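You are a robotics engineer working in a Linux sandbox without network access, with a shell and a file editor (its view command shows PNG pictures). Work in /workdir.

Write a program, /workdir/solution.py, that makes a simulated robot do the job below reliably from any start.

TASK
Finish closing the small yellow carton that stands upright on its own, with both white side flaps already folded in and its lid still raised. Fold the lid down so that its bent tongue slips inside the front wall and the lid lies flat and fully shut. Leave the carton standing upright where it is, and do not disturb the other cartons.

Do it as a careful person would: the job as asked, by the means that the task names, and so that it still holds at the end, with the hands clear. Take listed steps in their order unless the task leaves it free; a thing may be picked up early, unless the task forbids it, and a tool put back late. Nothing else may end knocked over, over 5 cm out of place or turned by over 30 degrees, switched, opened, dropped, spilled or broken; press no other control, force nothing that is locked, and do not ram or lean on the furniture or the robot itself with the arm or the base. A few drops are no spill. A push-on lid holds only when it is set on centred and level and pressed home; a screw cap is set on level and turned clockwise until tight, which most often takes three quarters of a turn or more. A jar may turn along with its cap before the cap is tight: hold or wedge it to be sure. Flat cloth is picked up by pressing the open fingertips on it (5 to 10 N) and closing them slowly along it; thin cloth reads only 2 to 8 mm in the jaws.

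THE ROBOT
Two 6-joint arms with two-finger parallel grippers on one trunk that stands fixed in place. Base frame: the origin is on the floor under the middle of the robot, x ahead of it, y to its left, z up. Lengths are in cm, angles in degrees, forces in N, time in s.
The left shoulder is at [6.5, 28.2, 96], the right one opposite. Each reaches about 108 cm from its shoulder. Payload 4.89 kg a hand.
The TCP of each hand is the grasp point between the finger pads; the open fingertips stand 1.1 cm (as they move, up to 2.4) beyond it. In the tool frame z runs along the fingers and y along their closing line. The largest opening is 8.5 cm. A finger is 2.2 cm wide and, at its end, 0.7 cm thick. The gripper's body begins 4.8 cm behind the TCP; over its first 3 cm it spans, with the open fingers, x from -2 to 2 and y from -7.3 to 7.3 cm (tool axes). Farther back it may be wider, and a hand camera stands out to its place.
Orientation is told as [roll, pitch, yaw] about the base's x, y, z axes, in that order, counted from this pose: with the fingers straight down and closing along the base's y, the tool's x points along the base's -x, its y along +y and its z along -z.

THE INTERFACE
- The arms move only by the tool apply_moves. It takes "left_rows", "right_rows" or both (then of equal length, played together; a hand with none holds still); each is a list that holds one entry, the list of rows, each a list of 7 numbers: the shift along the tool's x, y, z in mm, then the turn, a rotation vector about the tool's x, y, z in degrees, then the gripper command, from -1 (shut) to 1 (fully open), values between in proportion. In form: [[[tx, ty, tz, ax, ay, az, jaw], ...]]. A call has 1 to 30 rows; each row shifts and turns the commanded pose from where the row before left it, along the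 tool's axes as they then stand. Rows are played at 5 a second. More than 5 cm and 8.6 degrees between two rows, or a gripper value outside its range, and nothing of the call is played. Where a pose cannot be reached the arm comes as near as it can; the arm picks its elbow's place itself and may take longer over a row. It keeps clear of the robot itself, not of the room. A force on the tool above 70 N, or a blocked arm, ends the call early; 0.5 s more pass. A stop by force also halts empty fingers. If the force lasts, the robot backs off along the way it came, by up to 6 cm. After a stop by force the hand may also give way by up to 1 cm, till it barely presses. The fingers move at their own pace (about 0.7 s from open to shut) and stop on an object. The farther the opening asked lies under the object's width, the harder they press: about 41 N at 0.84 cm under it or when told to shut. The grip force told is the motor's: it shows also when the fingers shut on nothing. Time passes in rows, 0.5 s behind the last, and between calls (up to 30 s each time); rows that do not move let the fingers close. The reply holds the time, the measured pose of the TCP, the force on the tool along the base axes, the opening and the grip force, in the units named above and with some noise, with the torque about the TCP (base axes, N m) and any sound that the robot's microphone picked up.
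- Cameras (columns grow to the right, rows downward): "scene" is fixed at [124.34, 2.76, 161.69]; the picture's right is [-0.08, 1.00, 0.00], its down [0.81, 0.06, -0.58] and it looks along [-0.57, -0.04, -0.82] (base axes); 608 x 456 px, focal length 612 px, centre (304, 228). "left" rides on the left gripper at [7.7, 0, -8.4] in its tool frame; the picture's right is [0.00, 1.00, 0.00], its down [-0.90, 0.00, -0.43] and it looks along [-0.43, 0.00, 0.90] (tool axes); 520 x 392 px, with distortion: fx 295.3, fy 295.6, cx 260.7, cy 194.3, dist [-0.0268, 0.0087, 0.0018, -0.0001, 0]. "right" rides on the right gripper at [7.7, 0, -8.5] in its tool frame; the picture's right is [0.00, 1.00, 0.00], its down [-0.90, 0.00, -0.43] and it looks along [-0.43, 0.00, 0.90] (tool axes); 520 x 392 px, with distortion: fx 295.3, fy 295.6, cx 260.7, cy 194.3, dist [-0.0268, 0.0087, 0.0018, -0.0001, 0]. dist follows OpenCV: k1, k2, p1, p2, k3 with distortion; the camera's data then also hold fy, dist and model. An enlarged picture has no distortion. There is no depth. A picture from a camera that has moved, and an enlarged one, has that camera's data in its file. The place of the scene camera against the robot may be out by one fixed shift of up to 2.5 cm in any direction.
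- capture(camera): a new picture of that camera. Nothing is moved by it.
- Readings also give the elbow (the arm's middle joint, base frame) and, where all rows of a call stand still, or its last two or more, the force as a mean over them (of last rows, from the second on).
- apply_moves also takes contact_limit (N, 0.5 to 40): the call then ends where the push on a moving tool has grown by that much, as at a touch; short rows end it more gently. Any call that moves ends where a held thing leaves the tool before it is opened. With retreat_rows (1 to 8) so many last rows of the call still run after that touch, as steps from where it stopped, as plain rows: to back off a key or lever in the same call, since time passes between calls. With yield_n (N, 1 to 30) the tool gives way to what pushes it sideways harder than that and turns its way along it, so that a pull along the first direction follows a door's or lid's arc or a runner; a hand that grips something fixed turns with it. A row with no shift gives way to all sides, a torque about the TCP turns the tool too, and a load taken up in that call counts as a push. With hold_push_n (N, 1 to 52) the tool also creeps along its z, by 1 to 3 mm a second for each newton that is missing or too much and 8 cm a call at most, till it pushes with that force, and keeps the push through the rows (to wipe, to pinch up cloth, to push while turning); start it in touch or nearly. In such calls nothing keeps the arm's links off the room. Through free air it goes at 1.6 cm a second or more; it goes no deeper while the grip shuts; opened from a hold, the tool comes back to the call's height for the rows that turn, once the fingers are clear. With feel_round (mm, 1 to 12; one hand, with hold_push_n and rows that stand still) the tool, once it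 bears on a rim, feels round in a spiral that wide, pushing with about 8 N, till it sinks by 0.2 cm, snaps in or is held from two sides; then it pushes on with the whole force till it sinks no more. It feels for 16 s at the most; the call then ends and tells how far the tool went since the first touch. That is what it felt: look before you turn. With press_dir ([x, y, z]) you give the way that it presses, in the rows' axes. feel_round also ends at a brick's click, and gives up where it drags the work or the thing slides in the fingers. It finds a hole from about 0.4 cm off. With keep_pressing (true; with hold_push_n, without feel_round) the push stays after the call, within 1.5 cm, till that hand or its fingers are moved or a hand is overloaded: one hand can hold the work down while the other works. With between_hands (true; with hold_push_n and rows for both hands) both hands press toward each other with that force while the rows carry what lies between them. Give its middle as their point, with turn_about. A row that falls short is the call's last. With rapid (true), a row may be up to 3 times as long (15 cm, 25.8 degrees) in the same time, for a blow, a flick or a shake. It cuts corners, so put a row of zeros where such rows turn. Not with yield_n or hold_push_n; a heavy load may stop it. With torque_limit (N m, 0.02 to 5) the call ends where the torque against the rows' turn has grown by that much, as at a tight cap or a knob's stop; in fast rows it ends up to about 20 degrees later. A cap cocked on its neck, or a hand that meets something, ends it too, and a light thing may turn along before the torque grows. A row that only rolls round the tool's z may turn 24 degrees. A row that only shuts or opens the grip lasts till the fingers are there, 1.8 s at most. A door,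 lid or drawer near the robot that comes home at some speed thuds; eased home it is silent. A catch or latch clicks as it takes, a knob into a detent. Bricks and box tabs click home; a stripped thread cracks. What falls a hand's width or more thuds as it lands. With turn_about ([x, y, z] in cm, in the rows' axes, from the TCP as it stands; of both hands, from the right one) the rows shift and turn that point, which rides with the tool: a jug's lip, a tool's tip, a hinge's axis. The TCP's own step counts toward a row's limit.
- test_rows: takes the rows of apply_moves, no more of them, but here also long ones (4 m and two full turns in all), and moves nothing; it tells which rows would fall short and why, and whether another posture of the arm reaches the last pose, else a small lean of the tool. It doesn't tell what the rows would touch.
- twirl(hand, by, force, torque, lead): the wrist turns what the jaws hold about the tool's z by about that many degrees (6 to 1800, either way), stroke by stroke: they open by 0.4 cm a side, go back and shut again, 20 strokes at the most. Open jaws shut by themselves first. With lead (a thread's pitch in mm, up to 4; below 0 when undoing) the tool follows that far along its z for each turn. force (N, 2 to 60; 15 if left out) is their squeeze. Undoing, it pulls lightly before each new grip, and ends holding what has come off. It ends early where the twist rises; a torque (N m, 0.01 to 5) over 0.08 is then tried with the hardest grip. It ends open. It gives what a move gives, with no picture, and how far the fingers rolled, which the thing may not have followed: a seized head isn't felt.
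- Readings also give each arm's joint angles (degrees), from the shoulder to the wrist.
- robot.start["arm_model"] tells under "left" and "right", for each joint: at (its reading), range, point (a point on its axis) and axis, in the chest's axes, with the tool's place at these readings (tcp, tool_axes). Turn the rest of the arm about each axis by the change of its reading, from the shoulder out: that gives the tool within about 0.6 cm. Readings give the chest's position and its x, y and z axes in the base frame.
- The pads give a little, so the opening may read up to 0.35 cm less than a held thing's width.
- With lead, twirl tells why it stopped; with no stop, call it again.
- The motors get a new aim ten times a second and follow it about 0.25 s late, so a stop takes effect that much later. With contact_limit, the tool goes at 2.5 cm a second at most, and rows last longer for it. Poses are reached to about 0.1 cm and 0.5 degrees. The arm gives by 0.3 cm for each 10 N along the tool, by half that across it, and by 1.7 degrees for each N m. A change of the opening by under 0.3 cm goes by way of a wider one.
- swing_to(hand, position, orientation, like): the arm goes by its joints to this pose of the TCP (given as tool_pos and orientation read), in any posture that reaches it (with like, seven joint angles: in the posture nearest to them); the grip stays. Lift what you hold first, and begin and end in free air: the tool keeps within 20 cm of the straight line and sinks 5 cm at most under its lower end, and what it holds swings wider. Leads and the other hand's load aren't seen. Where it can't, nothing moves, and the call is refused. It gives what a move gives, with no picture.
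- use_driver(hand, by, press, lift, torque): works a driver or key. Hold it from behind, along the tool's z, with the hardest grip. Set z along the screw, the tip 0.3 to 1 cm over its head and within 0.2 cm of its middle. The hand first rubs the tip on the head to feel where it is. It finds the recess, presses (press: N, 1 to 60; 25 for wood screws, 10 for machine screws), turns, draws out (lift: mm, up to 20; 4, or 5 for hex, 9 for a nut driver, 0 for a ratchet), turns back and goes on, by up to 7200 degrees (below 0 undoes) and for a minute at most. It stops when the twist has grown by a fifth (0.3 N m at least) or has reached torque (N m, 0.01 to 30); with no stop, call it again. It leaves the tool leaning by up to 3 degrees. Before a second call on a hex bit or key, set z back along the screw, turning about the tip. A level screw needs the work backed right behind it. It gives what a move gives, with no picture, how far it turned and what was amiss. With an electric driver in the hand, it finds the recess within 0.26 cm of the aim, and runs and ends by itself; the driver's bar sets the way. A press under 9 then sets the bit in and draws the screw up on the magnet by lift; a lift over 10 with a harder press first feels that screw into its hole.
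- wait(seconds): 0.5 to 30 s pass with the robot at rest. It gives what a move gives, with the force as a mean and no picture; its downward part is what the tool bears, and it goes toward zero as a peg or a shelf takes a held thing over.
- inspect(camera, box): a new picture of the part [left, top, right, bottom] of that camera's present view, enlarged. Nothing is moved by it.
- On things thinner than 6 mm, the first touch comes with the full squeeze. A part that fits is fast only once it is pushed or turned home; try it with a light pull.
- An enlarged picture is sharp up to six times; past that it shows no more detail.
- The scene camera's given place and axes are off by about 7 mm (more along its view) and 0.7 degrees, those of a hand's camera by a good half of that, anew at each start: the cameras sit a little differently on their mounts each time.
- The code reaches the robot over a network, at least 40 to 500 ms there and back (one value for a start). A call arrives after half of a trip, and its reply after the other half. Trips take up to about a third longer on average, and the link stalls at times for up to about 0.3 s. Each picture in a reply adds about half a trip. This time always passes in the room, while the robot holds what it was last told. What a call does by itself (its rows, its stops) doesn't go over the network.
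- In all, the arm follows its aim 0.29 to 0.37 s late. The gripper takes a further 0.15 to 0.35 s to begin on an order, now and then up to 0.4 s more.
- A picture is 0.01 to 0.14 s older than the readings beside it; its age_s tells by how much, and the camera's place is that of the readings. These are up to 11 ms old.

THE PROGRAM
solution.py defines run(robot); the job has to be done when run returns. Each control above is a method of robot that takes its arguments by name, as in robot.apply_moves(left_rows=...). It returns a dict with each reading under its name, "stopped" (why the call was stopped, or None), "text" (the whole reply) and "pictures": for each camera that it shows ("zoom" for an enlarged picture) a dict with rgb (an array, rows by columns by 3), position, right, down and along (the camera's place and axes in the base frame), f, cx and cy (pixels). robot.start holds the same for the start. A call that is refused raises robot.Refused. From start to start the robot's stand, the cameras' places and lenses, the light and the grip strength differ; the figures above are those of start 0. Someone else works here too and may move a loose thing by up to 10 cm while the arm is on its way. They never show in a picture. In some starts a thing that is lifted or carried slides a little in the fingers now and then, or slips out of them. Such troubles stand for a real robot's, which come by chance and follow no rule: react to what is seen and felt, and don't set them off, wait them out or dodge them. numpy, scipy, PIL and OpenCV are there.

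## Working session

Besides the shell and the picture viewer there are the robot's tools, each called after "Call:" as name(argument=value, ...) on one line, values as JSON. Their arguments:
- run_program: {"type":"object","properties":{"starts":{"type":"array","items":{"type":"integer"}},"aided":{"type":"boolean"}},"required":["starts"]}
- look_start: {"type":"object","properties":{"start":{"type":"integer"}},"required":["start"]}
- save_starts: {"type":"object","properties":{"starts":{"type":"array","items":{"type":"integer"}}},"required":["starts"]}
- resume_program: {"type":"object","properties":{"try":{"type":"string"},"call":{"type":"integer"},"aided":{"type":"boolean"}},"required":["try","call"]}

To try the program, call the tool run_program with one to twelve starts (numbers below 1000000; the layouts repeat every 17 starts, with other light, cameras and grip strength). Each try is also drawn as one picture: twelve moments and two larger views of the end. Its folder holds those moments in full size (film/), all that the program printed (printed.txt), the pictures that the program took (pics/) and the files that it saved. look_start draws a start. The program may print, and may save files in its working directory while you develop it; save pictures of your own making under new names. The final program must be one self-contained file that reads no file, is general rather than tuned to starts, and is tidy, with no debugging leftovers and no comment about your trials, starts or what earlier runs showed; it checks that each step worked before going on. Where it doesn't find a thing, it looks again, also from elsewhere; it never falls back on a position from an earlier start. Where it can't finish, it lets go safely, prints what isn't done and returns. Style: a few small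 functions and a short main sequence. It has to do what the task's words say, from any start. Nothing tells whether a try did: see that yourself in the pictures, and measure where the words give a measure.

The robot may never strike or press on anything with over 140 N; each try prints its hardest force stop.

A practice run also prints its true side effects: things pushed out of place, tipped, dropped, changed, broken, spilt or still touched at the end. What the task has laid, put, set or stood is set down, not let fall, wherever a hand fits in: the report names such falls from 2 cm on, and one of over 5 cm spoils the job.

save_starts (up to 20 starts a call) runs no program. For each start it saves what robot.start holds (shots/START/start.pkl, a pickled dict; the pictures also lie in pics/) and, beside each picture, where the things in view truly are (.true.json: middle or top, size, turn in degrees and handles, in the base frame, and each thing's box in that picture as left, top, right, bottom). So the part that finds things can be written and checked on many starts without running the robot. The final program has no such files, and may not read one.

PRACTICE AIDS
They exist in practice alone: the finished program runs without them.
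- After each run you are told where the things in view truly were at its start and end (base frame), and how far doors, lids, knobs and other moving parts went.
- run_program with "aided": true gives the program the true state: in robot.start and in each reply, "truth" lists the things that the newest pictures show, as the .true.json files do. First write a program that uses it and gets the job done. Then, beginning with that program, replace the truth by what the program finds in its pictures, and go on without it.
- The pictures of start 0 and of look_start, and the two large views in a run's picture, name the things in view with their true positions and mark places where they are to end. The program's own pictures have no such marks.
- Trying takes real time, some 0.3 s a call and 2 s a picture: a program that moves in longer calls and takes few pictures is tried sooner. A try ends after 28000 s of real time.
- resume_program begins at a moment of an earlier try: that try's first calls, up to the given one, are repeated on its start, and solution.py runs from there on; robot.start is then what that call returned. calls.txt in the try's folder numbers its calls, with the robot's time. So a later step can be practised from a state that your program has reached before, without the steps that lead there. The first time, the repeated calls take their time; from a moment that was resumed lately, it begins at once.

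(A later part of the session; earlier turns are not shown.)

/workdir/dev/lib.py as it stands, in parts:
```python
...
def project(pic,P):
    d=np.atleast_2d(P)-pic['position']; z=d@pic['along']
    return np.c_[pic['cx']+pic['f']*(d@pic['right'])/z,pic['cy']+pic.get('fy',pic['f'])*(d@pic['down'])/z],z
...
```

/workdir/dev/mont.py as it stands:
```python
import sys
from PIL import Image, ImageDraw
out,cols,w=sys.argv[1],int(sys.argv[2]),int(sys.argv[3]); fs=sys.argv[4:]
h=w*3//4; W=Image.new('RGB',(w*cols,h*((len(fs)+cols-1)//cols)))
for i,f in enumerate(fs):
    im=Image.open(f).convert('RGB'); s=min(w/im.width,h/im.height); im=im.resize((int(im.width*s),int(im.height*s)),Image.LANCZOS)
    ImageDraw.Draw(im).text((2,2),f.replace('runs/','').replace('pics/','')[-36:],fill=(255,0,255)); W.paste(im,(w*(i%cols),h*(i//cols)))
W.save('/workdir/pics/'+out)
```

Call:
run_program(starts=[0,1,3,4,5,6,7,8], aided=true)

```text
start 0: the program ran to its end; ended at 23 s after 15 calls; force stops 0; side effects: none; picture: runs/005_start0/film.png
truly, at the start (base frame, cm): carton lid middle [93.2, 0.0, 84.5], turned to 25.0 degrees (shut 90.0, open 0.0); rubber band middle [81.4, -39.2, 78.1], turned 22.0 degrees; top tuck middle [91.2, -27.9, 83.2], turned to 0.0 degrees (shut 90.0, open 0.0); top tuck middle [88.4, -36.6, 78.8], turned to 0.0 degrees (shut 90.0, open 0.0); top tuck middle [88.4, -36.4, 78.6], turned to 0.0 degrees (shut 90.0, open 0.0); top tuck middle [88.4, -36.2, 78.4], turned to 0.0 degrees (shut 90.0, open 0.0); top tuck middle [88.5, -36.1, 78.3], turned to 0.0 degrees (shut 90.0, open 0.0); top tuck middle [88.5, -35.9, 78.1], turned to 0.0 degrees (shut 90.0, open 0.0); top lid middle [93.7, -26.9, 82.8], turned to -8.0 degrees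 (shut 90.0, open 0.0); top lid middle [91.2, -36.7, 78.8], turned to 0.0 degrees (shut 90.0, open 0.0); top far-side dust flap middle [92.6, -32.4, 78.8], turned to 0.0 degrees (shut 90.0, open 0.0); top lid middle [92.3, -50.8, 81.4], turned to 10.0 degrees (shut 90.0, open 0.0); top far-side dust flap middle [94.0, -24.4, 80.4], turned to 10.0 degrees (shut 90.0, open 0.0); top label-side dust flap middle [93.1, -50.0, 81.4], turned to -12.0 degrees (shut 90.0, open 0.0); top lid middle [92.4, -50.8, 80.8], turned to 2.0 degrees (shut 90.0, open 0.0); top lid middle [92.4, -50.6, 80.4], turned to -0.0 degrees (shut 90.0, open 0.0)
truly, at the end (base frame, cm): carton lid middle [91.9, 0.0, 82.4], turned to 90.0 degrees (shut 90.0, open 0.0); lid tuck middle [90.0, 0.0, 81.9], turned to 99.3 degrees (shut 90.0, open 0.0); label-side dust flap middle [91.8, -1.1, 82.3], turned to 90.0 degrees (shut 90.0, open 0.0); far-side dust flap middle [92.0, 1.1, 82.3], turned to 90.0 degrees (shut 90.0, open 0.0); open carton middle [91.9, 0.0, 80.2], turned -90.0 degrees; lid tuck middle [102.8, 6.6, 80.2], turned to -0.0 degrees (shut 90.0, open 0.0); carton lid middle [105.3, 5.3, 80.2], turned to 4.0 degrees (shut 90.0, open 0.0); far-side dust flap middle [104.7, -9.8, 80.4], turned to 5.8 degrees (shut 90.0, open 0.0); far-side dust flap middle [107.2, 6.5, 82.1], turned to 15.4 degrees (shut 90.0, open 0.0); lid tuck middle [105.9, 11.5, 82.5], turned to 0.0 degrees (shut 90.0, open 0.0); carton lid middle [105.6, -12.1, 82.2], turned to 4.7 degrees (shut 90.0, open 0.0); lid tuck middle [103.9, -14.3, 82.0], turned to 0.0 degrees (shut 90.0, open 0.0); open carton middle [99.6, 18.2, 80.2], turned -15.0 degrees; lid tuck middle [107.5, -3.4, 78.2], turned to -0.0 degrees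 (shut 90.0, open 0.0); far-side dust flap middle [109.3, 8.1, 84.1], turned to 18.4 degrees (shut 90.0, open 0.0); open carton middle [104.5, 14.2, 80.3], turned -82.0 degrees
truly, parts that move: carton lid turns from 90 (shut) to 0 (open) degrees: 25 at the start, 25 to 25 on the way, 25 at the end; top tuck turns from 90 (shut) to 0 (open) degrees: 0 at the start, 0 to 0 on the way, 0 at the end; top tuck turns from 90 (shut) to 0 (open) degrees: 0 at the start, 0 to 0 on the way, 0 at the end; top tuck turns from 90 (shut) to 0 (open) degrees: 0 at the start, 0 to 0 on the way, 0 at the end; top tuck turns from 90 (shut) to 0 (open) degrees: 0 at the start, 0 to 0 on the way, 0 at the end; top tuck turns from 90 (shut) to 0 (open) degrees: 0 at the start, 0 to 0 on the way, 0 at the end; top tuck turns from 90 (shut) to 0 (open) degrees: 0 at the start, 0 to 0 on the way, 0 at the end; top lid turns from 90 (shut) to 0 (open) degrees: -8 at the start, -8 to -8 on the way, -8 at the end
STOPPED stopped in row 27 (right hand): the force on the tool changed by as much as was asked; the commanded pose now lies on the row's line, as far along as the tool got
RES right 35 [-0.5 -0.6  0.5] end [-1.77 -0.63  4.46]
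 t 16.1 right [89.73, -0.63, 85.06] [0.0, -35.1, 0.1] F [0.6, -0.5, 0.9] gap 0.0 31.0 ['heard: click']
['time: 16.1', 'heard: click', "stopped in row 27 (right hand): the force on the tool changed by as much as was asked; the commanded pose now lies on the row's line, as far along as the tool got"]
 t 17.7 right [89.73, -0.63, 85.06] [0.0, -35.1, 0.1] F [0.1, 0.2, 0.2] gap 0.0 30.5 []
RES carton lid [91.9, 0.0, 82.4] 90.0 | lid tuck [90.0, 0.0, 81.9] 99.3 | label-side dust flap [91.8, -1.1, 82.3] 90.0 | far-side dust flap [92.0, 1.1, 82.3] 90.0 | open carton [91.9, 0.0, 80.2] (-90.0, 0)

start 1: the program ran to its end; ended at 23 s after 15 calls; force stops 0; side effects: none; picture: runs/005_start1/film.png
truly, at the start (base frame, cm): carton lid middle [88.2, -5.0, 84.5], turned to 25.0 degrees (shut 90.0, open 0.0); far-side dust flap middle [93.3, 16.8, 80.1], turned to 0.2 degrees (shut 90.0, open 0.0); open carton middle [94.6, 13.2, 80.2], turned -15.0 degrees; carton lid middle [95.7, 17.5, 78.1], turned to -0.2 degrees (shut 90.0, open 0.0); lid tuck middle [96.5, 20.1, 78.1], turned to -0.0 degrees (shut 90.0, open 0.0); label-side dust flap middle [97.4, 15.7, 80.4], turned to 2.9 degrees (shut 90.0, open 0.0); lid tuck middle [86.9, -5.0, 86.0], turned to 100.0 degrees (shut 90.0, open 0.0); top tuck middle [86.2, -32.9, 83.2], turned to 0.0 degrees (shut 90.0, open 0.0); label-side dust flap middle [99.0, 12.3, 82.5], turned to -2.3 degrees (shut 90.0, open 0.0); rubber band middle [76.4, -44.2, 78.1], turned 22.0 degrees; lid tuck middle [101.3, 28.9, 81.9], turned to 0.0 degrees (shut 90.0, open 0.0); lid tuck middle [99.2, 19.7, 79.1], turned to -0.0 degrees (shut 90.0, open 0.0); lid tuck middle [99.5, 16.3, 80.4], turned to 0.0 degrees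 (shut 90.0, open 0.0); far-side dust flap middle [87.1, -3.9, 82.3], turned to 90.0 degrees (shut 90.0, open 0.0); banded bundle middle [98.9, 41.6, 80.9], turned -56.0 degrees; lid tuck middle [100.2, 20.3, 78.3], turned to 19.8 degrees (shut 90.0, open 0.0)
truly, at the end (base frame, cm): carton lid middle [86.9, -5.0, 82.4], turned to 90.0 degrees (shut 90.0, open 0.0); lid tuck middle [85.0, -5.0, 81.8], turned to 99.2 degrees (shut 90.0, open 0.0); label-side dust flap middle [86.8, -6.1, 82.3], turned to 90.0 degrees (shut 90.0, open 0.0); far-side dust flap middle [87.0, -3.9, 82.3], turned to 90.0 degrees (shut 90.0, open 0.0); open carton middle [86.9, -5.0, 80.2], turned -90.0 degrees; lid tuck middle [97.8, 1.6, 80.2], turned to -0.0 degrees (shut 90.0, open 0.0); carton lid middle [100.3, 0.3, 80.2], turned to 4.0 degrees (shut 90.0, open 0.0); far-side dust flap middle [99.7, -14.8, 80.4], turned to 5.8 degrees (shut 90.0, open 0.0); far-side dust flap middle [102.2, 1.5, 82.1], turned to 15.4 degrees (shut 90.0, open 0.0); lid tuck middle [100.9, 6.5, 82.5], turned to 0.0 degrees (shut 90.0, open 0.0); carton lid middle [100.6, -17.1, 82.2], turned to 4.7 degrees (shut 90.0, open 0.0); lid tuck middle [98.9, -19.3, 82.0], turned to 0.0 degrees (shut 90.0, open 0.0); open carton middle [94.6, 13.2, 80.2], turned -15.0 degrees; lid tuck middle [102.5, -8.4, 78.2], turned to -0.0 degrees (shut 90.0, open 0.0); far-side dust flap middle [104.3, 3.1, 84.1], turned to 18.4 degrees (shut 90.0, open 0.0); label-side dust flap middle [106.9, -1.5, 90.1], turned to -15.5 degrees (shut 90.0, open 0.0)
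truly, parts that move: carton lid turns from 90 (shut) to 0 (open) degrees: 25 at the start, 25 to 25 on the way, 25 at the end; far-side dust flap turns from 90 (shut) to 0 (open) degrees: 0.2 at the start, 0.2 to 0.2 on the way, 0.2 at the end; carton lid turns from 90 (shut) to 0 (open) degrees: -0.2 at the start, -0.2 to -0.2 on the way, -0.2 at the end; lid tuck turns from 90 (shut) to 0 (open) degrees: -0 at the start, -0 to -0 on the way, -0 at the end; label-side dust flap turns from 90 (shut) to 0 (open) degrees: 2.9 at the start, 2.9 to 2.9 on the way, 2.9 at the end; lid tuck turns from 90 (shut) to 0 (open) degrees: 100 at the start, 100 to 100 on the way, 100 at the end; top tuck turns from 90 (shut) to 0 (open) degrees: 0 at the start, 0 to 0 on the way, 0 at the end; label-side dust flap turns from 90 (shut) to 0 (open) degrees: -2.3 at the start, -2.3 to -2.3 on the way, -2.3 at the end
STOPPED stopped in row 28 (left hand): the force on the tool changed by as much as was asked; the commanded pose now lies on the row's line, as far along as the tool got
RES left 25 [-0.5  0.6  0.5] end [-1.66  0.62  4.49]
 t 16.2 left [85.3, -4.38, 85.13] [0.0, -25.0, 0.3] F [-0.1, -0.3, 0.5] gap 0.0 11.0 ['heard: click']
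['time: 16.2', 'heard: click', "stopped in row 28 (left hand): the force on the tool changed by as much as was asked; the commanded pose now lies on the row's line, as far along as the tool got"]
 t 17.8 left [85.3, -4.38, 85.13] [0.0, -25.0, 0.3] F [0.2, -0.3, 0.3] gap 0.0 10.9 []
RES carton lid [86.9, -5.0, 82.4] 90.0 | label-side dust flap [86.8, -6.1, 82.3] 90.0 | far-side dust flap [87.0, -3.9, 82.3] 90.0 | lid tuck [85.0, -5.0, 81.8] 99.2 | open carton [86.9, -5.0, 80.2] (-90.0, 0)

start 3: the program ran to its end; ended at 25 s after 15 calls; force stops 0; side effects: none; picture: runs/005_start3/film.png
truly, at the start (base frame, cm): carton lid middle [93.2, 0.0, 84.5], turned to 25.0 degrees (shut 90.0, open 0.0); rubber band middle [81.4, -39.2, 78.1], turned 22.0 degrees; top tuck middle [91.2, -27.9, 83.2], turned to 0.0 degrees (shut 90.0, open 0.0); top lid middle [93.7, -26.9, 82.8], turned to -8.0 degrees (shut 90.0, open 0.0); top tuck middle [88.4, -36.6, 78.8], turned to 0.0 degrees (shut 90.0, open 0.0); top tuck middle [88.4, -36.4, 78.6], turned to 0.0 degrees (shut 90.0, open 0.0); top tuck middle [88.4, -36.2, 78.4], turned to 0.0 degrees (shut 90.0, open 0.0); top tuck middle [88.5, -36.1, 78.3], turned to 0.0 degrees (shut 90.0, open 0.0); top tuck middle [88.5, -35.9, 78.1], turned to 0.0 degrees (shut 90.0, open 0.0); top far-side dust flap middle [94.0, -24.4, 80.4], turned to 10.0 degrees (shut 90.0, open 0.0); top lid middle [91.2, -36.7, 78.8], turned to 0.0 degrees (shut 90.0, open 0.0); top far-side dust flap middle [92.6, -32.4, 78.8], turned to 0.0 degrees (shut 90.0, open 0.0); carton panel middle [97.8, -25.2, 82.5], turned to 86.0 degrees (shut 0.0, open 90.0); carton panel middle [96.9, -23.0, 80.3], turned to 86.0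 degrees (shut 0.0, open 90.0); carton panel middle [95.8, -32.4, 78.8], turned to -0.0 degrees (shut 0.0, open 90.0); lid tuck middle [91.9, 0.0, 86.0], turned to 100.0 degrees (shut 90.0, open 0.0)
truly, at the end (base frame, cm): carton lid middle [91.8, 0.0, 82.4], turned to 90.0 degrees (shut 90.0, open 0.0); lid tuck middle [89.9, 0.0, 81.9], turned to 99.2 degrees (shut 90.0, open 0.0); open carton middle [91.8, 0.0, 80.2], turned -91.0 degrees; lid tuck middle [102.8, 6.6, 80.2], turned to -0.0 degrees (shut 90.0, open 0.0); carton lid middle [105.3, 5.3, 80.2], turned to 4.0 degrees (shut 90.0, open 0.0); far-side dust flap middle [107.2, 6.5, 82.1], turned to 15.4 degrees (shut 90.0, open 0.0); far-side dust flap middle [104.7, -9.8, 80.4], turned to 5.8 degrees (shut 90.0, open 0.0); lid tuck middle [105.9, 11.5, 82.5], turned to 0.0 degrees (shut 90.0, open 0.0); carton lid middle [105.6, -12.1, 82.2], turned to 4.7 degrees (shut 90.0, open 0.0); lid tuck middle [103.9, -14.3, 82.0], turned to 0.0 degrees (shut 90.0, open 0.0); open carton middle [99.6, 18.2, 80.2], turned -15.0 degrees; lid tuck middle [107.5, -3.4, 78.2], turned to -0.0 degrees (shut 90.0, open 0.0); far-side dust flap middle [109.3, 8.1, 84.1], turned to 18.4 degrees (shut 90.0, open 0.0); open carton middle [104.5, 14.2, 80.3], turned -82.0 degrees; label-side dust flap middle [109.4, 0.7, 80.4], turned to -3.0 degrees (shut 90.0, open 0.0); label-side dust flap middle [107.3, 6.7, 78.1], turned to 1.6 degrees (shut 90.0, open 0.0)
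truly, parts that move: carton lid turns from 90 (shut) to 0 (open) degrees: 25 at the start, 25 to 25 on the way, 25 at the end; top tuck turns from 90 (shut) to 0 (open) degrees: 0 at the start, 0 to 0 on the way, 0 at the end; top lid turns from 90 (shut) to 0 (open) degrees: -8 at the start, -8 to -8 on the way, -8 at the end; top tuck turns from 90 (shut) to 0 (open) degrees: 0 at the start, 0 to 0 on the way, 0 at the end; top tuck turns from 90 (shut) to 0 (open) degrees: 0 at the start, 0 to 0 on the way, 0 at the end; top tuck turns from 90 (shut) to 0 (open) degrees: 0 at the start, 0 to 0 on the way, 0 at the end; top tuck turns from 90 (shut) to 0 (open) degrees: 0 at the start, 0 to 0 on the way, 0 at the end; top tuck turns from 90 (shut) to 0 (open) degrees: 0 at the start, 0 to 0 on the way, 0 at the end
STOPPED stopped in row 24 (right hand): the force on the tool changed by as much as was asked; the commanded pose now lies on the row's line, as far along as the tool got
RES right 35 [ 0.5 -0.6 -0.5] end [-0.76 -0.58  4.48]
 t 17.4 right [90.74, -0.58, 85.08] [0.3, -35.1, -0.1] F [-1.4, 0.6, 1.1] gap 0.0 24.3 ['heard: click']
['time: 17.4', 'heard: click', "stopped in row 24 (right hand): the force on the tool changed by as much as was asked; the commanded pose now lies on the row's line, as far along as the tool got"]
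 t 19.2 right [90.74, -0.57, 85.09] [0.3, -35.1, -0.1] F [-1.2, -0.7, 0.5] gap 0.0 24.1 []
RES carton lid [91.8, 0.0, 82.4] 90.0 | lid tuck [89.9, 0.0, 81.9] 99.2 | label-side dust flap [91.7, -1.1, 82.3] 90.0 | open carton [91.8, 0.0, 80.2] (-91.0, 0)

start 4: the program ran to its end; ended at 21 s after 15 calls; force stops 0; side effects: none; picture: runs/005_start4/film.png
truly, at the start (base frame, cm): carton lid middle [88.2, -5.0, 84.5], turned to 25.0 degrees (shut 90.0, open 0.0); top tuck middle [86.2, -32.9, 83.2], turned to 0.0 degrees (shut 90.0, open 0.0); top lid middle [88.7, -31.9, 82.8], turned to -8.0 degrees (shut 90.0, open 0.0); top far-side dust flap middle [89.0, -29.4, 80.4], turned to 10.0 degrees (shut 90.0, open 0.0); carton panel middle [92.8, -30.2, 82.5], turned to 86.0 degrees (shut 0.0, open 90.0); rubber band middle [76.4, -44.2, 78.1], turned 22.0 degrees; lid tuck middle [86.9, -5.0, 86.0], turned to 100.0 degrees (shut 90.0, open 0.0); top tuck middle [83.4, -41.6, 78.8], turned to 0.0 degrees (shut 90.0, open 0.0); top tuck middle [83.4, -41.4, 78.6], turned to 0.0 degrees (shut 90.0, open 0.0); top tuck middle [83.4, -41.2, 78.4], turned to 0.0 degrees (shut 90.0, open 0.0); carton panel middle [91.9, -28.0, 80.3], turned to 86.0 degrees (shut 0.0, open 90.0); top tuck middle [83.5, -41.1, 78.3], turned to 0.0 degrees (shut 90.0, open 0.0); top tuck middle [83.5, -40.9, 78.1], turned to 0.0 degrees (shut 90.0, open 0.0); top far-side dust flap middle [87.6, -37.4, 78.8], turned to 0.0 degrees (shut 90.0, open 0.0); label-side dust flap middle [86.9, -6.1, 82.3], turned to 90.0 degrees (shut 90.0, open 0.0); top lid middle [86.2, -41.7, 78.8], turned to 0.0 degrees (shut 90.0, open 0.0)
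truly, at the end (base frame, cm): carton lid middle [87.0, -5.0, 82.4], turned to 90.0 degrees (shut 90.0, open 0.0); lid tuck middle [85.0, -5.0, 81.9], turned to 99.3 degrees (shut 90.0, open 0.0); label-side dust flap middle [86.8, -6.1, 82.3], turned to 90.0 degrees (shut 90.0, open 0.0); far-side dust flap middle [87.1, -3.9, 82.3], turned to 90.0 degrees (shut 90.0, open 0.0); open carton middle [87.0, -5.0, 80.2], turned -90.0 degrees; lid tuck middle [97.8, 1.6, 80.2], turned to -0.0 degrees (shut 90.0, open 0.0); carton lid middle [100.3, 0.3, 80.2], turned to 4.0 degrees (shut 90.0, open 0.0); far-side dust flap middle [99.7, -14.8, 80.4], turned to 5.8 degrees (shut 90.0, open 0.0); far-side dust flap middle [102.2, 1.5, 82.1], turned to 15.4 degrees (shut 90.0, open 0.0); lid tuck middle [100.9, 6.5, 82.5], turned to 0.0 degrees (shut 90.0, open 0.0); carton lid middle [100.6, -17.1, 82.2], turned to 4.7 degrees (shut 90.0, open 0.0); lid tuck middle [98.9, -19.3, 82.0], turned to 0.0 degrees (shut 90.0, open 0.0); open carton middle [94.6, 13.2, 80.2], turned -15.0 degrees; lid tuck middle [102.5, -8.4, 78.2], turned to -0.0 degrees (shut 90.0, open 0.0); far-side dust flap middle [104.3, 3.1, 84.1], turned to 18.4 degrees (shut 90.0, open 0.0); open carton middle [99.5, 9.2, 80.3], turned -82.0 degrees
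truly, parts that move: carton lid turns from 90 (shut) to 0 (open) degrees: 25 at the start, 25 to 25 on the way, 25 at the end; top tuck turns from 90 (shut) to 0 (open) degrees: 0 at the start, 0 to 0 on the way, 0 at the end; top lid turns from 90 (shut) to 0 (open) degrees: -8 at the start, -8 to -8 on the way, -8 at the end; top far-side dust flap turns from 90 (shut) to 0 (open) degrees: 10 at the start, 10 to 10 on the way, 10 at the end; carton panel turns from 0 (shut) to 90 (open) degrees: 86 at the start, 86 to 86 on the way, 86 at the end; lid tuck turns from 90 (shut) to 0 (open) degrees: 100 at the start, 100 to 100 on the way, 100 at the end; top tuck turns from 90 (shut) to 0 (open) degrees: 0 at the start, 0 to 0 on the way, 0 at the end; top tuck turns from 90 (shut) to 0 (open) degrees: 0 at the start, 0 to 0 on the way, 0 at the end
STOPPED stopped in row 27 (right hand): the force on the tool changed by as much as was asked; the commanded pose now lies on the row's line, as far along as the tool got
RES right 20 [ 0.5 -0.6  0.5] end [-0.75 -0.67  4.47]
 t 14.6 right [86.44, -5.67, 85.1] [0.0, -19.8, -0.2] F [1.4, 0.1, 1.0] gap 0.01 16.0 ['heard: click']
['time: 14.6', 'heard: click', "stopped in row 27 (right hand): the force on the tool changed by as much as was asked; the commanded pose now lies on the row's line, as far along as the tool got"]
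 t 16.2 right [86.44, -5.67, 85.11] [0.0, -19.8, -0.2] F [-0.8, 0.4, -0.1] gap 0.01 16.2 []
RES carton lid [87.0, -5.0, 82.4] 90.0 | label-side dust flap [86.8, -6.1, 82.3] 90.0 | far-side dust flap [87.1, -3.9, 82.3] 90.0 | lid tuck [85.0, -5.0, 81.9] 99.3 | open carton [87.0, -5.0, 80.2] (-90.0, 0)

start 5: the program ran to its end; ended at 24 s after 15 calls; force stops 0; side effects: none; picture: runs/005_start5/film.png
truly, at the start (base frame, cm): carton lid middle [88.2, 0.0, 84.5], turned to 25.0 degrees (shut 90.0, open 0.0); far-side dust flap middle [93.3, 21.8, 80.1], turned to 0.2 degrees (shut 90.0, open 0.0); open carton middle [94.6, 18.2, 80.2], turned -15.0 degrees; rubber band middle [76.4, -39.2, 78.1], turned 22.0 degrees; carton lid middle [95.7, 22.5, 78.1], turned to -0.2 degrees (shut 90.0, open 0.0); lid tuck middle [86.9, 0.0, 86.0], turned to 100.0 degrees (shut 90.0, open 0.0); lid tuck middle [96.5, 25.1, 78.1], turned to -0.0 degrees (shut 90.0, open 0.0); label-side dust flap middle [97.4, 20.7, 80.4], turned to 2.9 degrees (shut 90.0, open 0.0); top tuck middle [86.2, -27.9, 83.2], turned to 0.0 degrees (shut 90.0, open 0.0); far-side dust flap middle [87.1, 1.1, 82.3], turned to 90.0 degrees (shut 90.0, open 0.0); label-side dust flap middle [99.0, 17.3, 82.5], turned to -2.3 degrees (shut 90.0, open 0.0); lid tuck middle [99.5, 21.3, 80.4], turned to 0.0 degrees (shut 90.0, open 0.0); lid tuck middle [99.2, 24.7, 79.1], turned to -0.0 degrees (shut 90.0, open 0.0); label-side dust flap middle [86.9, -1.1, 82.3], turned to 90.0 degrees (shut 90.0, open 0.0); top tuck middle [83.4, -36.6, 78.8], turned to 0.0 degrees (shut 90.0, open 0.0); top tuck middle [83.4, -36.4, 78.6], turned to 0.0 degrees (shut 90.0, open 0.0)
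truly, at the end (base frame, cm): carton lid middle [86.9, 0.0, 82.4], turned to 90.0 degrees (shut 90.0, open 0.0); lid tuck middle [85.0, 0.0, 81.8], turned to 99.1 degrees (shut 90.0, open 0.0); label-side dust flap middle [86.8, -1.1, 82.3], turned to 90.0 degrees (shut 90.0, open 0.0); far-side dust flap middle [87.0, 1.1, 82.3], turned to 90.0 degrees (shut 90.0, open 0.0); open carton middle [86.9, 0.0, 80.2], turned -90.0 degrees; lid tuck middle [97.8, 6.6, 80.2], turned to -0.0 degrees (shut 90.0, open 0.0); carton lid middle [100.3, 5.3, 80.2], turned to 4.0 degrees (shut 90.0, open 0.0); far-side dust flap middle [102.2, 6.5, 82.1], turned to 15.4 degrees (shut 90.0, open 0.0); far-side dust flap middle [99.7, -9.8, 80.4], turned to 5.8 degrees (shut 90.0, open 0.0); lid tuck middle [100.9, 11.5, 82.5], turned to 0.0 degrees (shut 90.0, open 0.0); carton lid middle [100.6, -12.1, 82.2], turned to 4.7 degrees (shut 90.0, open 0.0); lid tuck middle [98.9, -14.3, 82.0], turned to 0.0 degrees (shut 90.0, open 0.0); open carton middle [94.6, 18.2, 80.2], turned -15.0 degrees; lid tuck middle [102.5, -3.4, 78.2], turned to -0.0 degrees (shut 90.0, open 0.0); far-side dust flap middle [104.3, 8.1, 84.1], turned to 18.4 degrees (shut 90.0, open 0.0); label-side dust flap middle [106.9, 3.5, 90.1], turned to -15.5 degrees (shut 90.0, open 0.0)
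truly, parts that move: carton lid turns from 90 (shut) to 0 (open) degrees: 25 at the start, 25 to 25 on the way, 25 at the end; far-side dust flap turns from 90 (shut) to 0 (open) degrees: 0.2 at the start, 0.2 to 0.2 on the way, 0.2 at the end; carton lid turns from 90 (shut) to 0 (open) degrees: -0.2 at the start, -0.2 to -0.2 on the way, -0.2 at the end; lid tuck turns from 90 (shut) to 0 (open) degrees: 100 at the start, 100 to 100 on the way, 100 at the end; lid tuck turns from 90 (shut) to 0 (open) degrees: -0 at the start, -0 to -0 on the way, -0 at the end; label-side dust flap turns from 90 (shut) to 0 (open) degrees: 2.9 at the start, 2.9 to 2.9 on the way, 2.9 at the end; top tuck turns from 90 (shut) to 0 (open) degrees: 0 at the start, 0 to 0 on the way, 0 at the end; far-side dust flap turns from 90 (shut) to 0 (open) degrees: 90 at the start, 90 to 90 on the way, 90 at the end
STOPPED stopped in row 28 (left hand): the force on the tool changed by as much as was asked; the commanded pose now lies on the row's line, as far along as the tool got
RES left 25 [-0.5  0.6  0.5] end [-1.72  0.56  4.48]
 t 16.6 left [85.24, 0.56, 85.12] [-0.2, -25.1, 0.0] F [-0.1, 0.1, 1.3] gap 0.0 21.5 ['heard: click']
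['time: 16.6', 'heard: click', "stopped in row 28 (left hand): the force on the tool changed by as much as was asked; the commanded pose now lies on the row's line, as far along as the tool got"]
 t 18.3 left [85.24, 0.56, 85.12] [-0.2, -25.1, 0.0] F [0.7, 0.1, 1.1] gap 0.0 21.0 []
RES carton lid [86.9, 0.0, 82.4] 90.0 | label-side dust flap [86.8, -1.1, 82.3] 90.0 | far-side dust flap [87.0, 1.1, 82.3] 90.0 | lid tuck [85.0, 0.0, 81.8] 99.1 | open carton [86.9, 0.0, 80.2] (-90.0, 0)

start 6: the program ran to its end; ended at 24 s after 15 calls; force stops 0; side effects: none; picture: runs/005_start6/film.png
truly, at the start (base frame, cm): carton lid middle [93.2, 0.0, 84.5], turned to 25.0 degrees (shut 90.0, open 0.0); rubber band middle [81.4, -39.2, 78.1], turned 22.0 degrees; top tuck middle [91.2, -27.9, 83.2], turned to 0.0 degrees (shut 90.0, open 0.0); top lid middle [93.7, -26.9, 82.8], turned to -8.0 degrees (shut 90.0, open 0.0); top tuck middle [88.4, -36.6, 78.8], turned to 0.0 degrees (shut 90.0, open 0.0); top tuck middle [88.4, -36.4, 78.6], turned to 0.0 degrees (shut 90.0, open 0.0); top tuck middle [88.4, -36.2, 78.4], turned to 0.0 degrees (shut 90.0, open 0.0); top tuck middle [88.5, -36.1, 78.3], turned to 0.0 degrees (shut 90.0, open 0.0); top tuck middle [88.5, -35.9, 78.1], turned to 0.0 degrees (shut 90.0, open 0.0); top far-side dust flap middle [94.0, -24.4, 80.4], turned to 10.0 degrees (shut 90.0, open 0.0); lid tuck middle [91.9, 0.0, 86.0], turned to 100.0 degrees (shut 90.0, open 0.0); far-side dust flap middle [98.3, 21.8, 80.1], turned to 0.2 degrees (shut 90.0, open 0.0); label-side dust flap middle [91.9, -1.1, 82.3], turned to 90.0 degrees (shut 90.0, open 0.0); top far-side dust flap middle [92.6, -32.4, 78.8], turned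 to 0.0 degrees (shut 90.0, open 0.0); top lid middle [91.2, -36.7, 78.8], turned to 0.0 degrees (shut 90.0, open 0.0); top label-side dust flap middle [95.5, -28.3, 80.2], turned to 6.0 degrees (shut 90.0, open 0.0)
truly, at the end (base frame, cm): carton lid middle [91.5, 0.0, 82.4], turned to 90.0 degrees (shut 90.0, open 0.0); lid tuck middle [89.6, 0.0, 81.9], turned to 99.3 degrees (shut 90.0, open 0.0); label-side dust flap middle [91.4, -1.1, 82.3], turned to 90.0 degrees (shut 90.0, open 0.0); far-side dust flap middle [91.6, 1.2, 82.3], turned to 90.0 degrees (shut 90.0, open 0.0); open carton middle [91.5, 0.0, 80.2], turned -89.0 degrees; lid tuck middle [102.8, 6.6, 80.2], turned to -0.0 degrees (shut 90.0, open 0.0); carton lid middle [105.3, 5.3, 80.2], turned to 4.0 degrees (shut 90.0, open 0.0); far-side dust flap middle [107.2, 6.5, 82.1], turned to 15.4 degrees (shut 90.0, open 0.0); far-side dust flap middle [104.7, -9.8, 80.4], turned to 5.8 degrees (shut 90.0, open 0.0); lid tuck middle [105.9, 11.5, 82.5], turned to 0.0 degrees (shut 90.0, open 0.0); carton lid middle [105.6, -12.1, 82.2], turned to 4.7 degrees (shut 90.0, open 0.0); lid tuck middle [103.9, -14.3, 82.0], turned to 0.0 degrees (shut 90.0, open 0.0); open carton middle [99.6, 18.2, 80.2], turned -15.0 degrees; lid tuck middle [107.5, -3.4, 78.2], turned to -0.0 degrees (shut 90.0, open 0.0); far-side dust flap middle [109.3, 8.1, 84.1], turned to 18.4 degrees (shut 90.0, open 0.0); label-side dust flap middle [111.9, 3.5, 90.1], turned to -15.5 degrees (shut 90.0, open 0.0)
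truly, parts that move: carton lid turns from 90 (shut) to 0 (open) degrees: 25 at the start, 25 to 25 on the way, 25 at the end; top tuck turns from 90 (shut) to 0 (open) degrees: 0 at the start, 0 to 0 on the way, 0 at the end; top lid turns from 90 (shut) to 0 (open) degrees: -8 at the start, -8 to -8 on the way, -8 at the end; top tuck turns from 90 (shut) to 0 (open) degrees: 0 at the start, 0 to 0 on the way, 0 at the end; top tuck turns from 90 (shut) to 0 (open) degrees: 0 at the start, 0 to 0 on the way, 0 at the end; top tuck turns from 90 (shut) to 0 (open) degrees: 0 at the start, 0 to 0 on the way, 0 at the end; top tuck turns from 90 (shut) to 0 (open) degrees: 0 at the start, 0 to 0 on the way, 0 at the end; top tuck turns from 90 (shut) to 0 (open) degrees: 0 at the start, 0 to 0 on the way, 0 at the end
STOPPED stopped in row 24 (right hand): the force on the tool changed by as much as was asked; the commanded pose now lies on the row's line, as far along as the tool got
RES right 35 [-0.5  0.6 -0.5] end [-1.6   0.77  4.47]
 t 16.4 right [89.9, 0.77, 85.07] [0.0, -35.1, -0.1] F [0.6, 0.2, 1.4] gap 0.0 34.2 ['heard: click']
['time: 16.4', 'heard: click', "stopped in row 24 (right hand): the force on the tool changed by as much as was asked; the commanded pose now lies on the row's line, as far along as the tool got"]
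 t 18.2 right [89.89, 0.77, 85.08] [0.0, -35.1, -0.1] F [0.6, 0.5, 0.1] gap 0.0 34.1 []
RES carton lid [91.5, 0.0, 82.4] 90.0 | label-side dust flap [91.4, -1.1, 82.3] 90.0 | lid tuck [89.6, 0.0, 81.9] 99.3 | far-side dust flap [91.6, 1.2, 82.3] 90.0 | open carton [91.5, 0.0, 80.2] (-89.0, 0)

start 7: the program ran to its end; ended at 23 s after 15 calls; force stops 0; side effects: none; picture: runs/005_start7/film.png
truly, at the start (base frame, cm): carton lid middle [88.2, -5.0, 84.5], turned to 25.0 degrees (shut 90.0, open 0.0); far-side dust flap middle [93.3, 16.8, 80.1], turned to 0.2 degrees (shut 90.0, open 0.0); open carton middle [94.6, 13.2, 80.2], turned -15.0 degrees; lid tuck middle [86.9, -5.0, 86.0], turned to 100.0 degrees (shut 90.0, open 0.0); top tuck middle [86.2, -32.9, 83.2], turned to 0.0 degrees (shut 90.0, open 0.0); far-side dust flap middle [87.1, -3.9, 82.3], turned to 90.0 degrees (shut 90.0, open 0.0); carton lid middle [95.7, 17.5, 78.1], turned to -0.2 degrees (shut 90.0, open 0.0); label-side dust flap middle [97.4, 15.7, 80.4], turned to 2.9 degrees (shut 90.0, open 0.0); lid tuck middle [96.5, 20.1, 78.1], turned to -0.0 degrees (shut 90.0, open 0.0); rubber band middle [76.4, -44.2, 78.1], turned 22.0 degrees; label-side dust flap middle [99.0, 12.3, 82.5], turned to -2.3 degrees (shut 90.0, open 0.0); top lid middle [88.7, -31.9, 82.8], turned to -8.0 degrees (shut 90.0, open 0.0); label-side dust flap middle [86.9, -6.1, 82.3], turned to 90.0 degrees (shut 90.0, open 0.0); lid tuck middle [99.5, 16.3, 80.4], turned to 0.0 degrees (shut 90.0, open 0.0); lid tuck middle [99.2, 19.7, 79.1], turned to -0.0 degrees (shut 90.0, open 0.0); open carton middle [87.0, -5.0, 80.2], turned -90.0 degrees
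truly, at the end (base frame, cm): carton lid middle [86.6, -5.1, 82.4], turned to 90.0 degrees (shut 90.0, open 0.0); lid tuck middle [84.6, -5.1, 81.8], turned to 99.2 degrees (shut 90.0, open 0.0); label-side dust flap middle [86.4, -6.2, 82.3], turned to 90.0 degrees (shut 90.0, open 0.0); far-side dust flap middle [86.7, -4.0, 82.3], turned to 90.0 degrees (shut 90.0, open 0.0); open carton middle [86.6, -5.1, 80.2], turned -91.0 degrees; lid tuck middle [97.8, 1.6, 80.2], turned to -0.0 degrees (shut 90.0, open 0.0); carton lid middle [100.3, 0.3, 80.2], turned to 4.0 degrees (shut 90.0, open 0.0); far-side dust flap middle [102.2, 1.5, 82.1], turned to 15.4 degrees (shut 90.0, open 0.0); far-side dust flap middle [99.7, -14.8, 80.4], turned to 5.8 degrees (shut 90.0, open 0.0); lid tuck middle [100.9, 6.5, 82.5], turned to 0.0 degrees (shut 90.0, open 0.0); carton lid middle [100.6, -17.1, 82.2], turned to 4.7 degrees (shut 90.0, open 0.0); lid tuck middle [98.9, -19.3, 82.0], turned to 0.0 degrees (shut 90.0, open 0.0); open carton middle [94.6, 13.2, 80.2], turned -15.0 degrees; lid tuck middle [102.5, -8.4, 78.2], turned to -0.0 degrees (shut 90.0, open 0.0); far-side dust flap middle [104.3, 3.1, 84.1], turned to 18.4 degrees (shut 90.0, open 0.0); label-side dust flap middle [106.9, -1.5, 90.1], turned to -15.5 degrees (shut 90.0, open 0.0)
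truly, parts that move: carton lid turns from 90 (shut) to 0 (open) degrees: 25 at the start, 25 to 25 on the way, 25 at the end; far-side dust flap turns from 90 (shut) to 0 (open) degrees: 0.2 at the start, 0.2 to 0.2 on the way, 0.2 at the end; lid tuck turns from 90 (shut) to 0 (open) degrees: 100 at the start, 100 to 100 on the way, 100 at the end; top tuck turns from 90 (shut) to 0 (open) degrees: 0 at the start, 0 to 0 on the way, 0 at the end; far-side dust flap turns from 90 (shut) to 0 (open) degrees: 90 at the start, 90 to 90 on the way, 90 at the end; carton lid turns from 90 (shut) to 0 (open) degrees: -0.2 at the start, -0.2 to -0.2 on the way, -0.2 at the end; label-side dust flap turns from 90 (shut) to 0 (open) degrees: 2.9 at the start, 2.9 to 2.9 on the way, 2.9 at the end; lid tuck turns from 90 (shut) to 0 (open) degrees: -0 at the start, -0 to -0 on the way, -0 at the end
STOPPED stopped in row 24 (left hand): the force on the tool changed by as much as was asked; the commanded pose now lies on the row's line, as far along as the tool got
RES left 35 [-0.5 -0.6 -0.5] end [-1.68 -0.56  4.49]
 t 15.7 left [84.82, -5.56, 85.09] [-0.1, -35.3, 0.2] F [0.0, 0.3, 0.2] gap 0.01 11.8 ['heard: click']
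['time: 15.7', 'heard: click', "stopped in row 24 (left hand): the force on the tool changed by as much as was asked; the commanded pose now lies on the row's line, as far along as the tool got"]
 t 17.4 left [84.82, -5.55, 85.09] [-0.1, -35.3, 0.2] F [-0.7, -0.3, 0.9] gap 0.01 12.4 []
RES carton lid [86.6, -5.1, 82.4] 90.0 | label-side dust flap [86.4, -6.2, 82.3] 90.0 | lid tuck [84.6, -5.1, 81.8] 99.2 | far-side dust flap [86.7, -4.0, 82.3] 90.0 | open carton [86.6, -5.1, 80.2] (-91.0, 0)

start 8: the program ran to its end; ended at 24 s after 15 calls; force stops 0; side effects: none; picture: runs/005_start8/film.png
truly, at the start (base frame, cm): carton lid middle [88.2, 0.0, 84.5], turned to 25.0 degrees (shut 90.0, open 0.0); lid tuck middle [86.9, 0.0, 86.0], turned to 100.0 degrees (shut 90.0, open 0.0); far-side dust flap middle [87.1, 1.1, 82.3], turned to 90.0 degrees (shut 90.0, open 0.0); top tuck middle [86.2, -27.9, 83.2], turned to 0.0 degrees (shut 90.0, open 0.0); label-side dust flap middle [86.9, -1.1, 82.3], turned to 90.0 degrees (shut 90.0, open 0.0); far-side dust flap middle [93.3, 21.8, 80.1], turned to 0.2 degrees (shut 90.0, open 0.0); open carton middle [87.0, 0.0, 80.2], turned -90.0 degrees; rubber band middle [76.4, -39.2, 78.1], turned 22.0 degrees; open carton middle [94.6, 18.2, 80.2], turned -15.0 degrees; top lid middle [88.7, -26.9, 82.8], turned to -8.0 degrees (shut 90.0, open 0.0); top far-side dust flap middle [89.0, -24.4, 80.4], turned to 10.0 degrees (shut 90.0, open 0.0)
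truly, at the end (base frame, cm): carton lid middle [86.8, 0.0, 82.4], turned to 90.0 degrees (shut 90.0, open 0.0); lid tuck middle [84.9, 0.0, 81.9], turned to 99.3 degrees (shut 90.0, open 0.0); open carton middle [86.8, 0.0, 80.2], turned -90.0 degrees; lid tuck middle [97.8, 6.6, 80.2], turned to -0.0 degrees (shut 90.0, open 0.0); carton lid middle [100.3, 5.3, 80.2], turned to 4.0 degrees (shut 90.0, open 0.0); far-side dust flap middle [99.7, -9.8, 80.4], turned to 5.8 degrees (shut 90.0, open 0.0); far-side dust flap middle [102.2, 6.5, 82.1], turned to 15.4 degrees (shut 90.0, open 0.0); lid tuck middle [100.9, 11.5, 82.5], turned to 0.0 degrees (shut 90.0, open 0.0); carton lid middle [100.6, -12.1, 82.2], turned to 4.7 degrees (shut 90.0, open 0.0); lid tuck middle [98.9, -14.3, 82.0], turned to 0.0 degrees (shut 90.0, open 0.0); open carton middle [94.6, 18.2, 80.2], turned -15.0 degrees; lid tuck middle [102.5, -3.4, 78.2], turned to -0.0 degrees (shut 90.0, open 0.0); label-side dust flap middle [106.9, 3.5, 90.1], turned to -15.5 degrees (shut 90.0, open 0.0); far-side dust flap middle [104.3, 8.1, 84.1], turned to 18.4 degrees (shut 90.0, open 0.0); open carton middle [99.5, 14.2, 80.3], turned -82.0 degrees; label-side dust flap middle [104.4, 0.7, 80.4], turned to -3.0 degrees (shut 90.0, open 0.0)
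truly, parts that move: carton lid turns from 90 (shut) to 0 (open) degrees: 25 at the start, 25 to 25 on the way, 25 at the end; lid tuck turns from 90 (shut) to 0 (open) degrees: 100 at the start, 100 to 100 on the way, 100 at the end; far-side dust flap turns from 90 (shut) to 0 (open) degrees: 90 at the start, 90 to 90 on the way, 90 at the end; top tuck turns from 90 (shut) to 0 (open) degrees: 0 at the start, 0 to 0 on the way, 0 at the end; label-side dust flap turns from 90 (shut) to 0 (open) degrees: 90 at the start, 90 to 90 on the way, 90 at the end; far-side dust flap turns from 90 (shut) to 0 (open) degrees: 0.2 at the start, 0.2 to 0.2 on the way, 0.2 at the end; top lid turns from 90 (shut) to 0 (open) degrees: -8 at the start, -8 to -8 on the way, -8 at the end; top far-side dust flap turns from 90 (shut) to 0 (open) degrees: 10 at the start, 10 to 10 on the way, 10 at the end
STOPPED stopped in row 25 (right hand): the force on the tool changed by as much as was asked; the commanded pose now lies on the row's line, as far along as the tool got
RES right 20 [ 0.5  0.6 -0.5] end [-0.61  0.63  4.5 ]
 t 16.3 right [86.58, 0.63, 85.13] [0.0, -19.9, -0.2] F [-0.3, 0.3, 1.4] gap 0.0 33.5 ['heard: click']
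['time: 16.3', 'heard: click', "stopped in row 25 (right hand): the force on the tool changed by as much as was asked; the commanded pose now lies on the row's line, as far along as the tool got"]
 t 18.1 right [86.58, 0.63, 85.13] [0.0, -19.9, -0.2] F [0.5, 0.0, 0.7] gap 0.0 34.1 []
RES carton lid [86.8, 0.0, 82.4] 90.0 | label-side dust flap [86.7, -1.1, 82.3] 90.0 | far-side dust flap [86.9, 1.1, 82.3] 90.0 | lid tuck [84.9, 0.0, 81.9] 99.3 | open carton [86.8, 0.0, 80.2] (-90.0, 0)
```

```bash
cd /workdir; python3 dev/mont.py m1.png 5 380 runs/005_start{0,1,4,7}/pics/*zoom.png; ls runs/005_start0 runs/005_start0/pics; cat runs/005_start0/pics/*zoom.json
```

```text
runs/005_start0:
calls.txt
film
film.png
log.pkl
pics
printed.txt
solution.py

runs/005_start0/pics:
000_left.json
000_left.png
000_right.json
000_right.png
000_scene.json
000_scene.png
003_zoom.json
003_zoom.png
004_zoom.json
004_zoom.png
007_zoom.json
007_zoom.png
014_zoom.json
014_zoom.png
017_zoom.json
017_zoom.png
018_scene.json
018_scene.png
{"position": [64.87, 28.23, 119.37], "right": [0.4223, 0.9064, -0.0003], "down": [0.633, -0.2947, 0.7159], "along": [0.6489, -0.3026, -0.6982], "f": 288.7, "cx": 260.5, "cy": 195.1, "age_s": 0.026}{"position": [64.81, -28.4, 119.41], "right": [-0.4215, 0.9069, 0.0006], "down": [0.638, 0.2961, 0.711], "along": [0.6445, 0.3, -0.7032], "f": 288.7, "cx": 260.5, "cy": 195.1, "age_s": 0.046}{"position": [77.41, 0.28, 95.25], "right": [-0.003, 1.0, 0.0008], "down": [0.4881, 0.0008, 0.8728], "along": [0.8728, 0.003, -0.4881], "f": 471.5, "cx": 260.9, "cy": 317.2, "age_s": 0.033}{"position": [77.12, 0.07, 95.3], "right": [0.0031, 1.0, 0.0005], "down": [0.4953, -0.002, 0.8687], "along": [0.8687, -0.0024, -0.4953], "f": 471.5, "cx": 260.9, "cy": 317.2, "age_s": 0.036}{"position":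 [76.16, -0.11, 94.1], "right": [-0.0054, 1.0, 0.0016], "down": [0.4173, 0.0009, 0.9087], "along": [0.9087, 0.0056, -0.4173], "f": 471.5, "cx": 260.9, "cy": 317.2, "age_s": 0.036}
```

View /workdir/pics/m1.png

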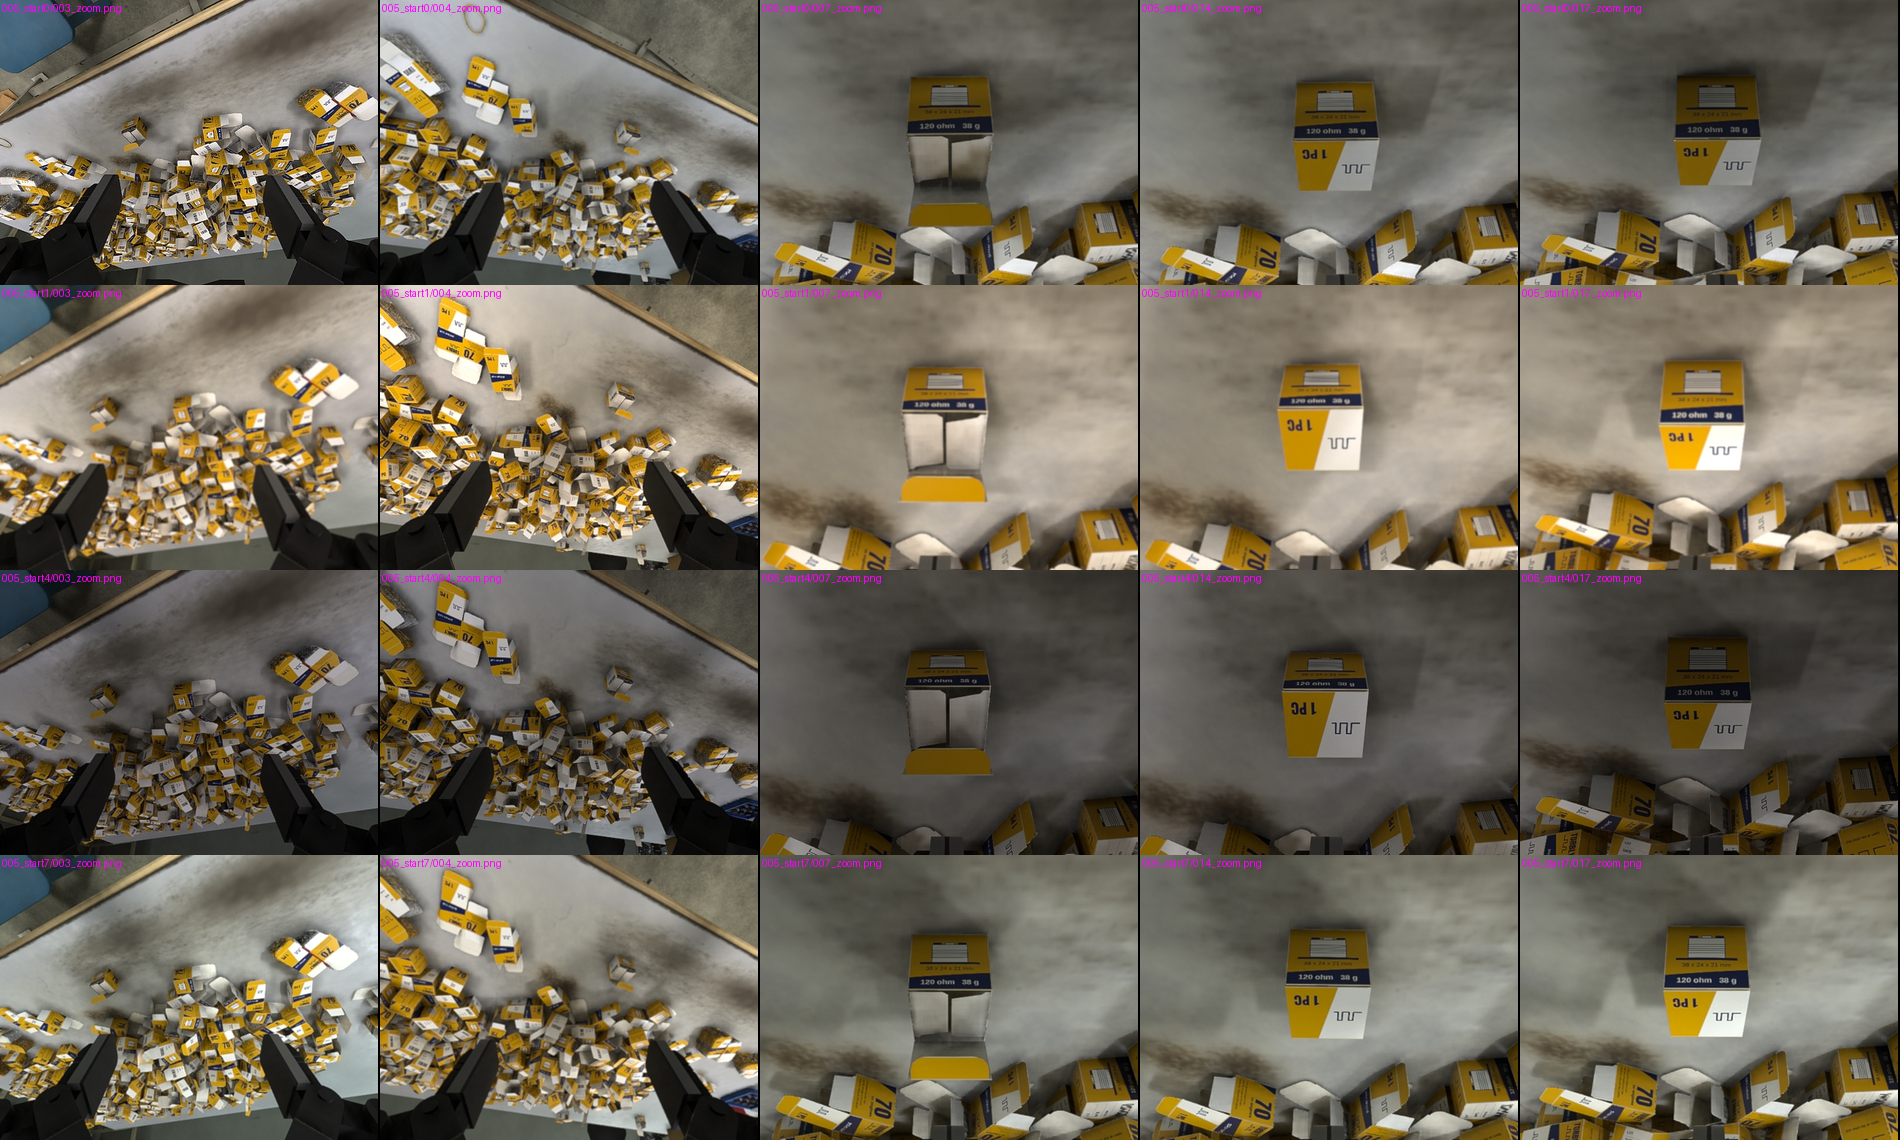

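```bash
cd /workdir; cat > dev/rect.py <<'E'
import sys,json,pickle; sys.path.insert(0,'dev')
from lib import *
def load(f):
    p={k:(np.array(v) if isinstance(v,list) else v) for k,v in json.load(open(f+'.json')).items()}; p['rgb']=cv2.imread(f+'.png')[...,::-1]; return p
def rect(p,o,u,v):
    s=(np.arange(480)+.5)/80-3; U,V=np.meshgrid(s,-s)
    P=np.array(o)+U.reshape(-1,1)*np.array(u)+V.reshape(-1,1)*np.array(v)
    uv,_=project(p,P); m=uv.reshape(480,480,2).astype(np.float32)
    im=cv2.remap(np.ascontiguousarray(p['rgb']),m[...,0],m[...,1],cv2.INTER_CUBIC).astype(float)
    im=np.clip(im*230/np.percentile(im,99),0,255).astype(np.uint8)
    for k in range(0,480,40):
        for j in range(0,480,40): cv2.circle(im,(k,j),2 if k%80==0 and j%80==0 else 1,(255,0,0),-1)
    return im
if __name__=='__main__':
    a=np.radians(125)
    T=[rect(load('runs/005_start7/pics/017_zoom'),[86.6-2.25,-5.1,80.25],[0,1,0],[0,0,1]),
    rect(load('runs/004_start2/pics/005_zoom'),[87,2.25,80.25],[1,0,0],[0,0,1]),
    rect(load('runs/003_start2/pics/012_zoom'),[87,-2.25,80.25],[1,0,0],[0,0,1]),
    rect(load('runs/005_start4/pics/014_zoom'),[87,-5,82.5],[0,1,0],[1,0,0]),
    rect(pickle.load(open('shots/9/start.pkl','rb'))['pictures']['scene'],[94.25,0,80.25],[0,1,0],[0,0,1]),
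    rect(load('runs/003_start2/pics/004_zoom'),[87.4,0,86.4],[0,1,0],[-np.sin(a),0,np.cos(a)])]
    cv2.imwrite('pics/m1.png',np.vstack([np.hstack(T[:3]),np.hstack(T[3:])])[...,::-1])
E
ls runs/005_start7/pics/*zoom.png runs/005_start4/pics/*zoom.png; python3 dev/rect.py
```

```text
runs/005_start4/pics/003_zoom.png
runs/005_start4/pics/004_zoom.png
runs/005_start4/pics/007_zoom.png
runs/005_start4/pics/014_zoom.png
runs/005_start4/pics/017_zoom.png
runs/005_start7/pics/003_zoom.png
runs/005_start7/pics/004_zoom.png
runs/005_start7/pics/007_zoom.png
runs/005_start7/pics/014_zoom.png
runs/005_start7/pics/017_zoom.png
```

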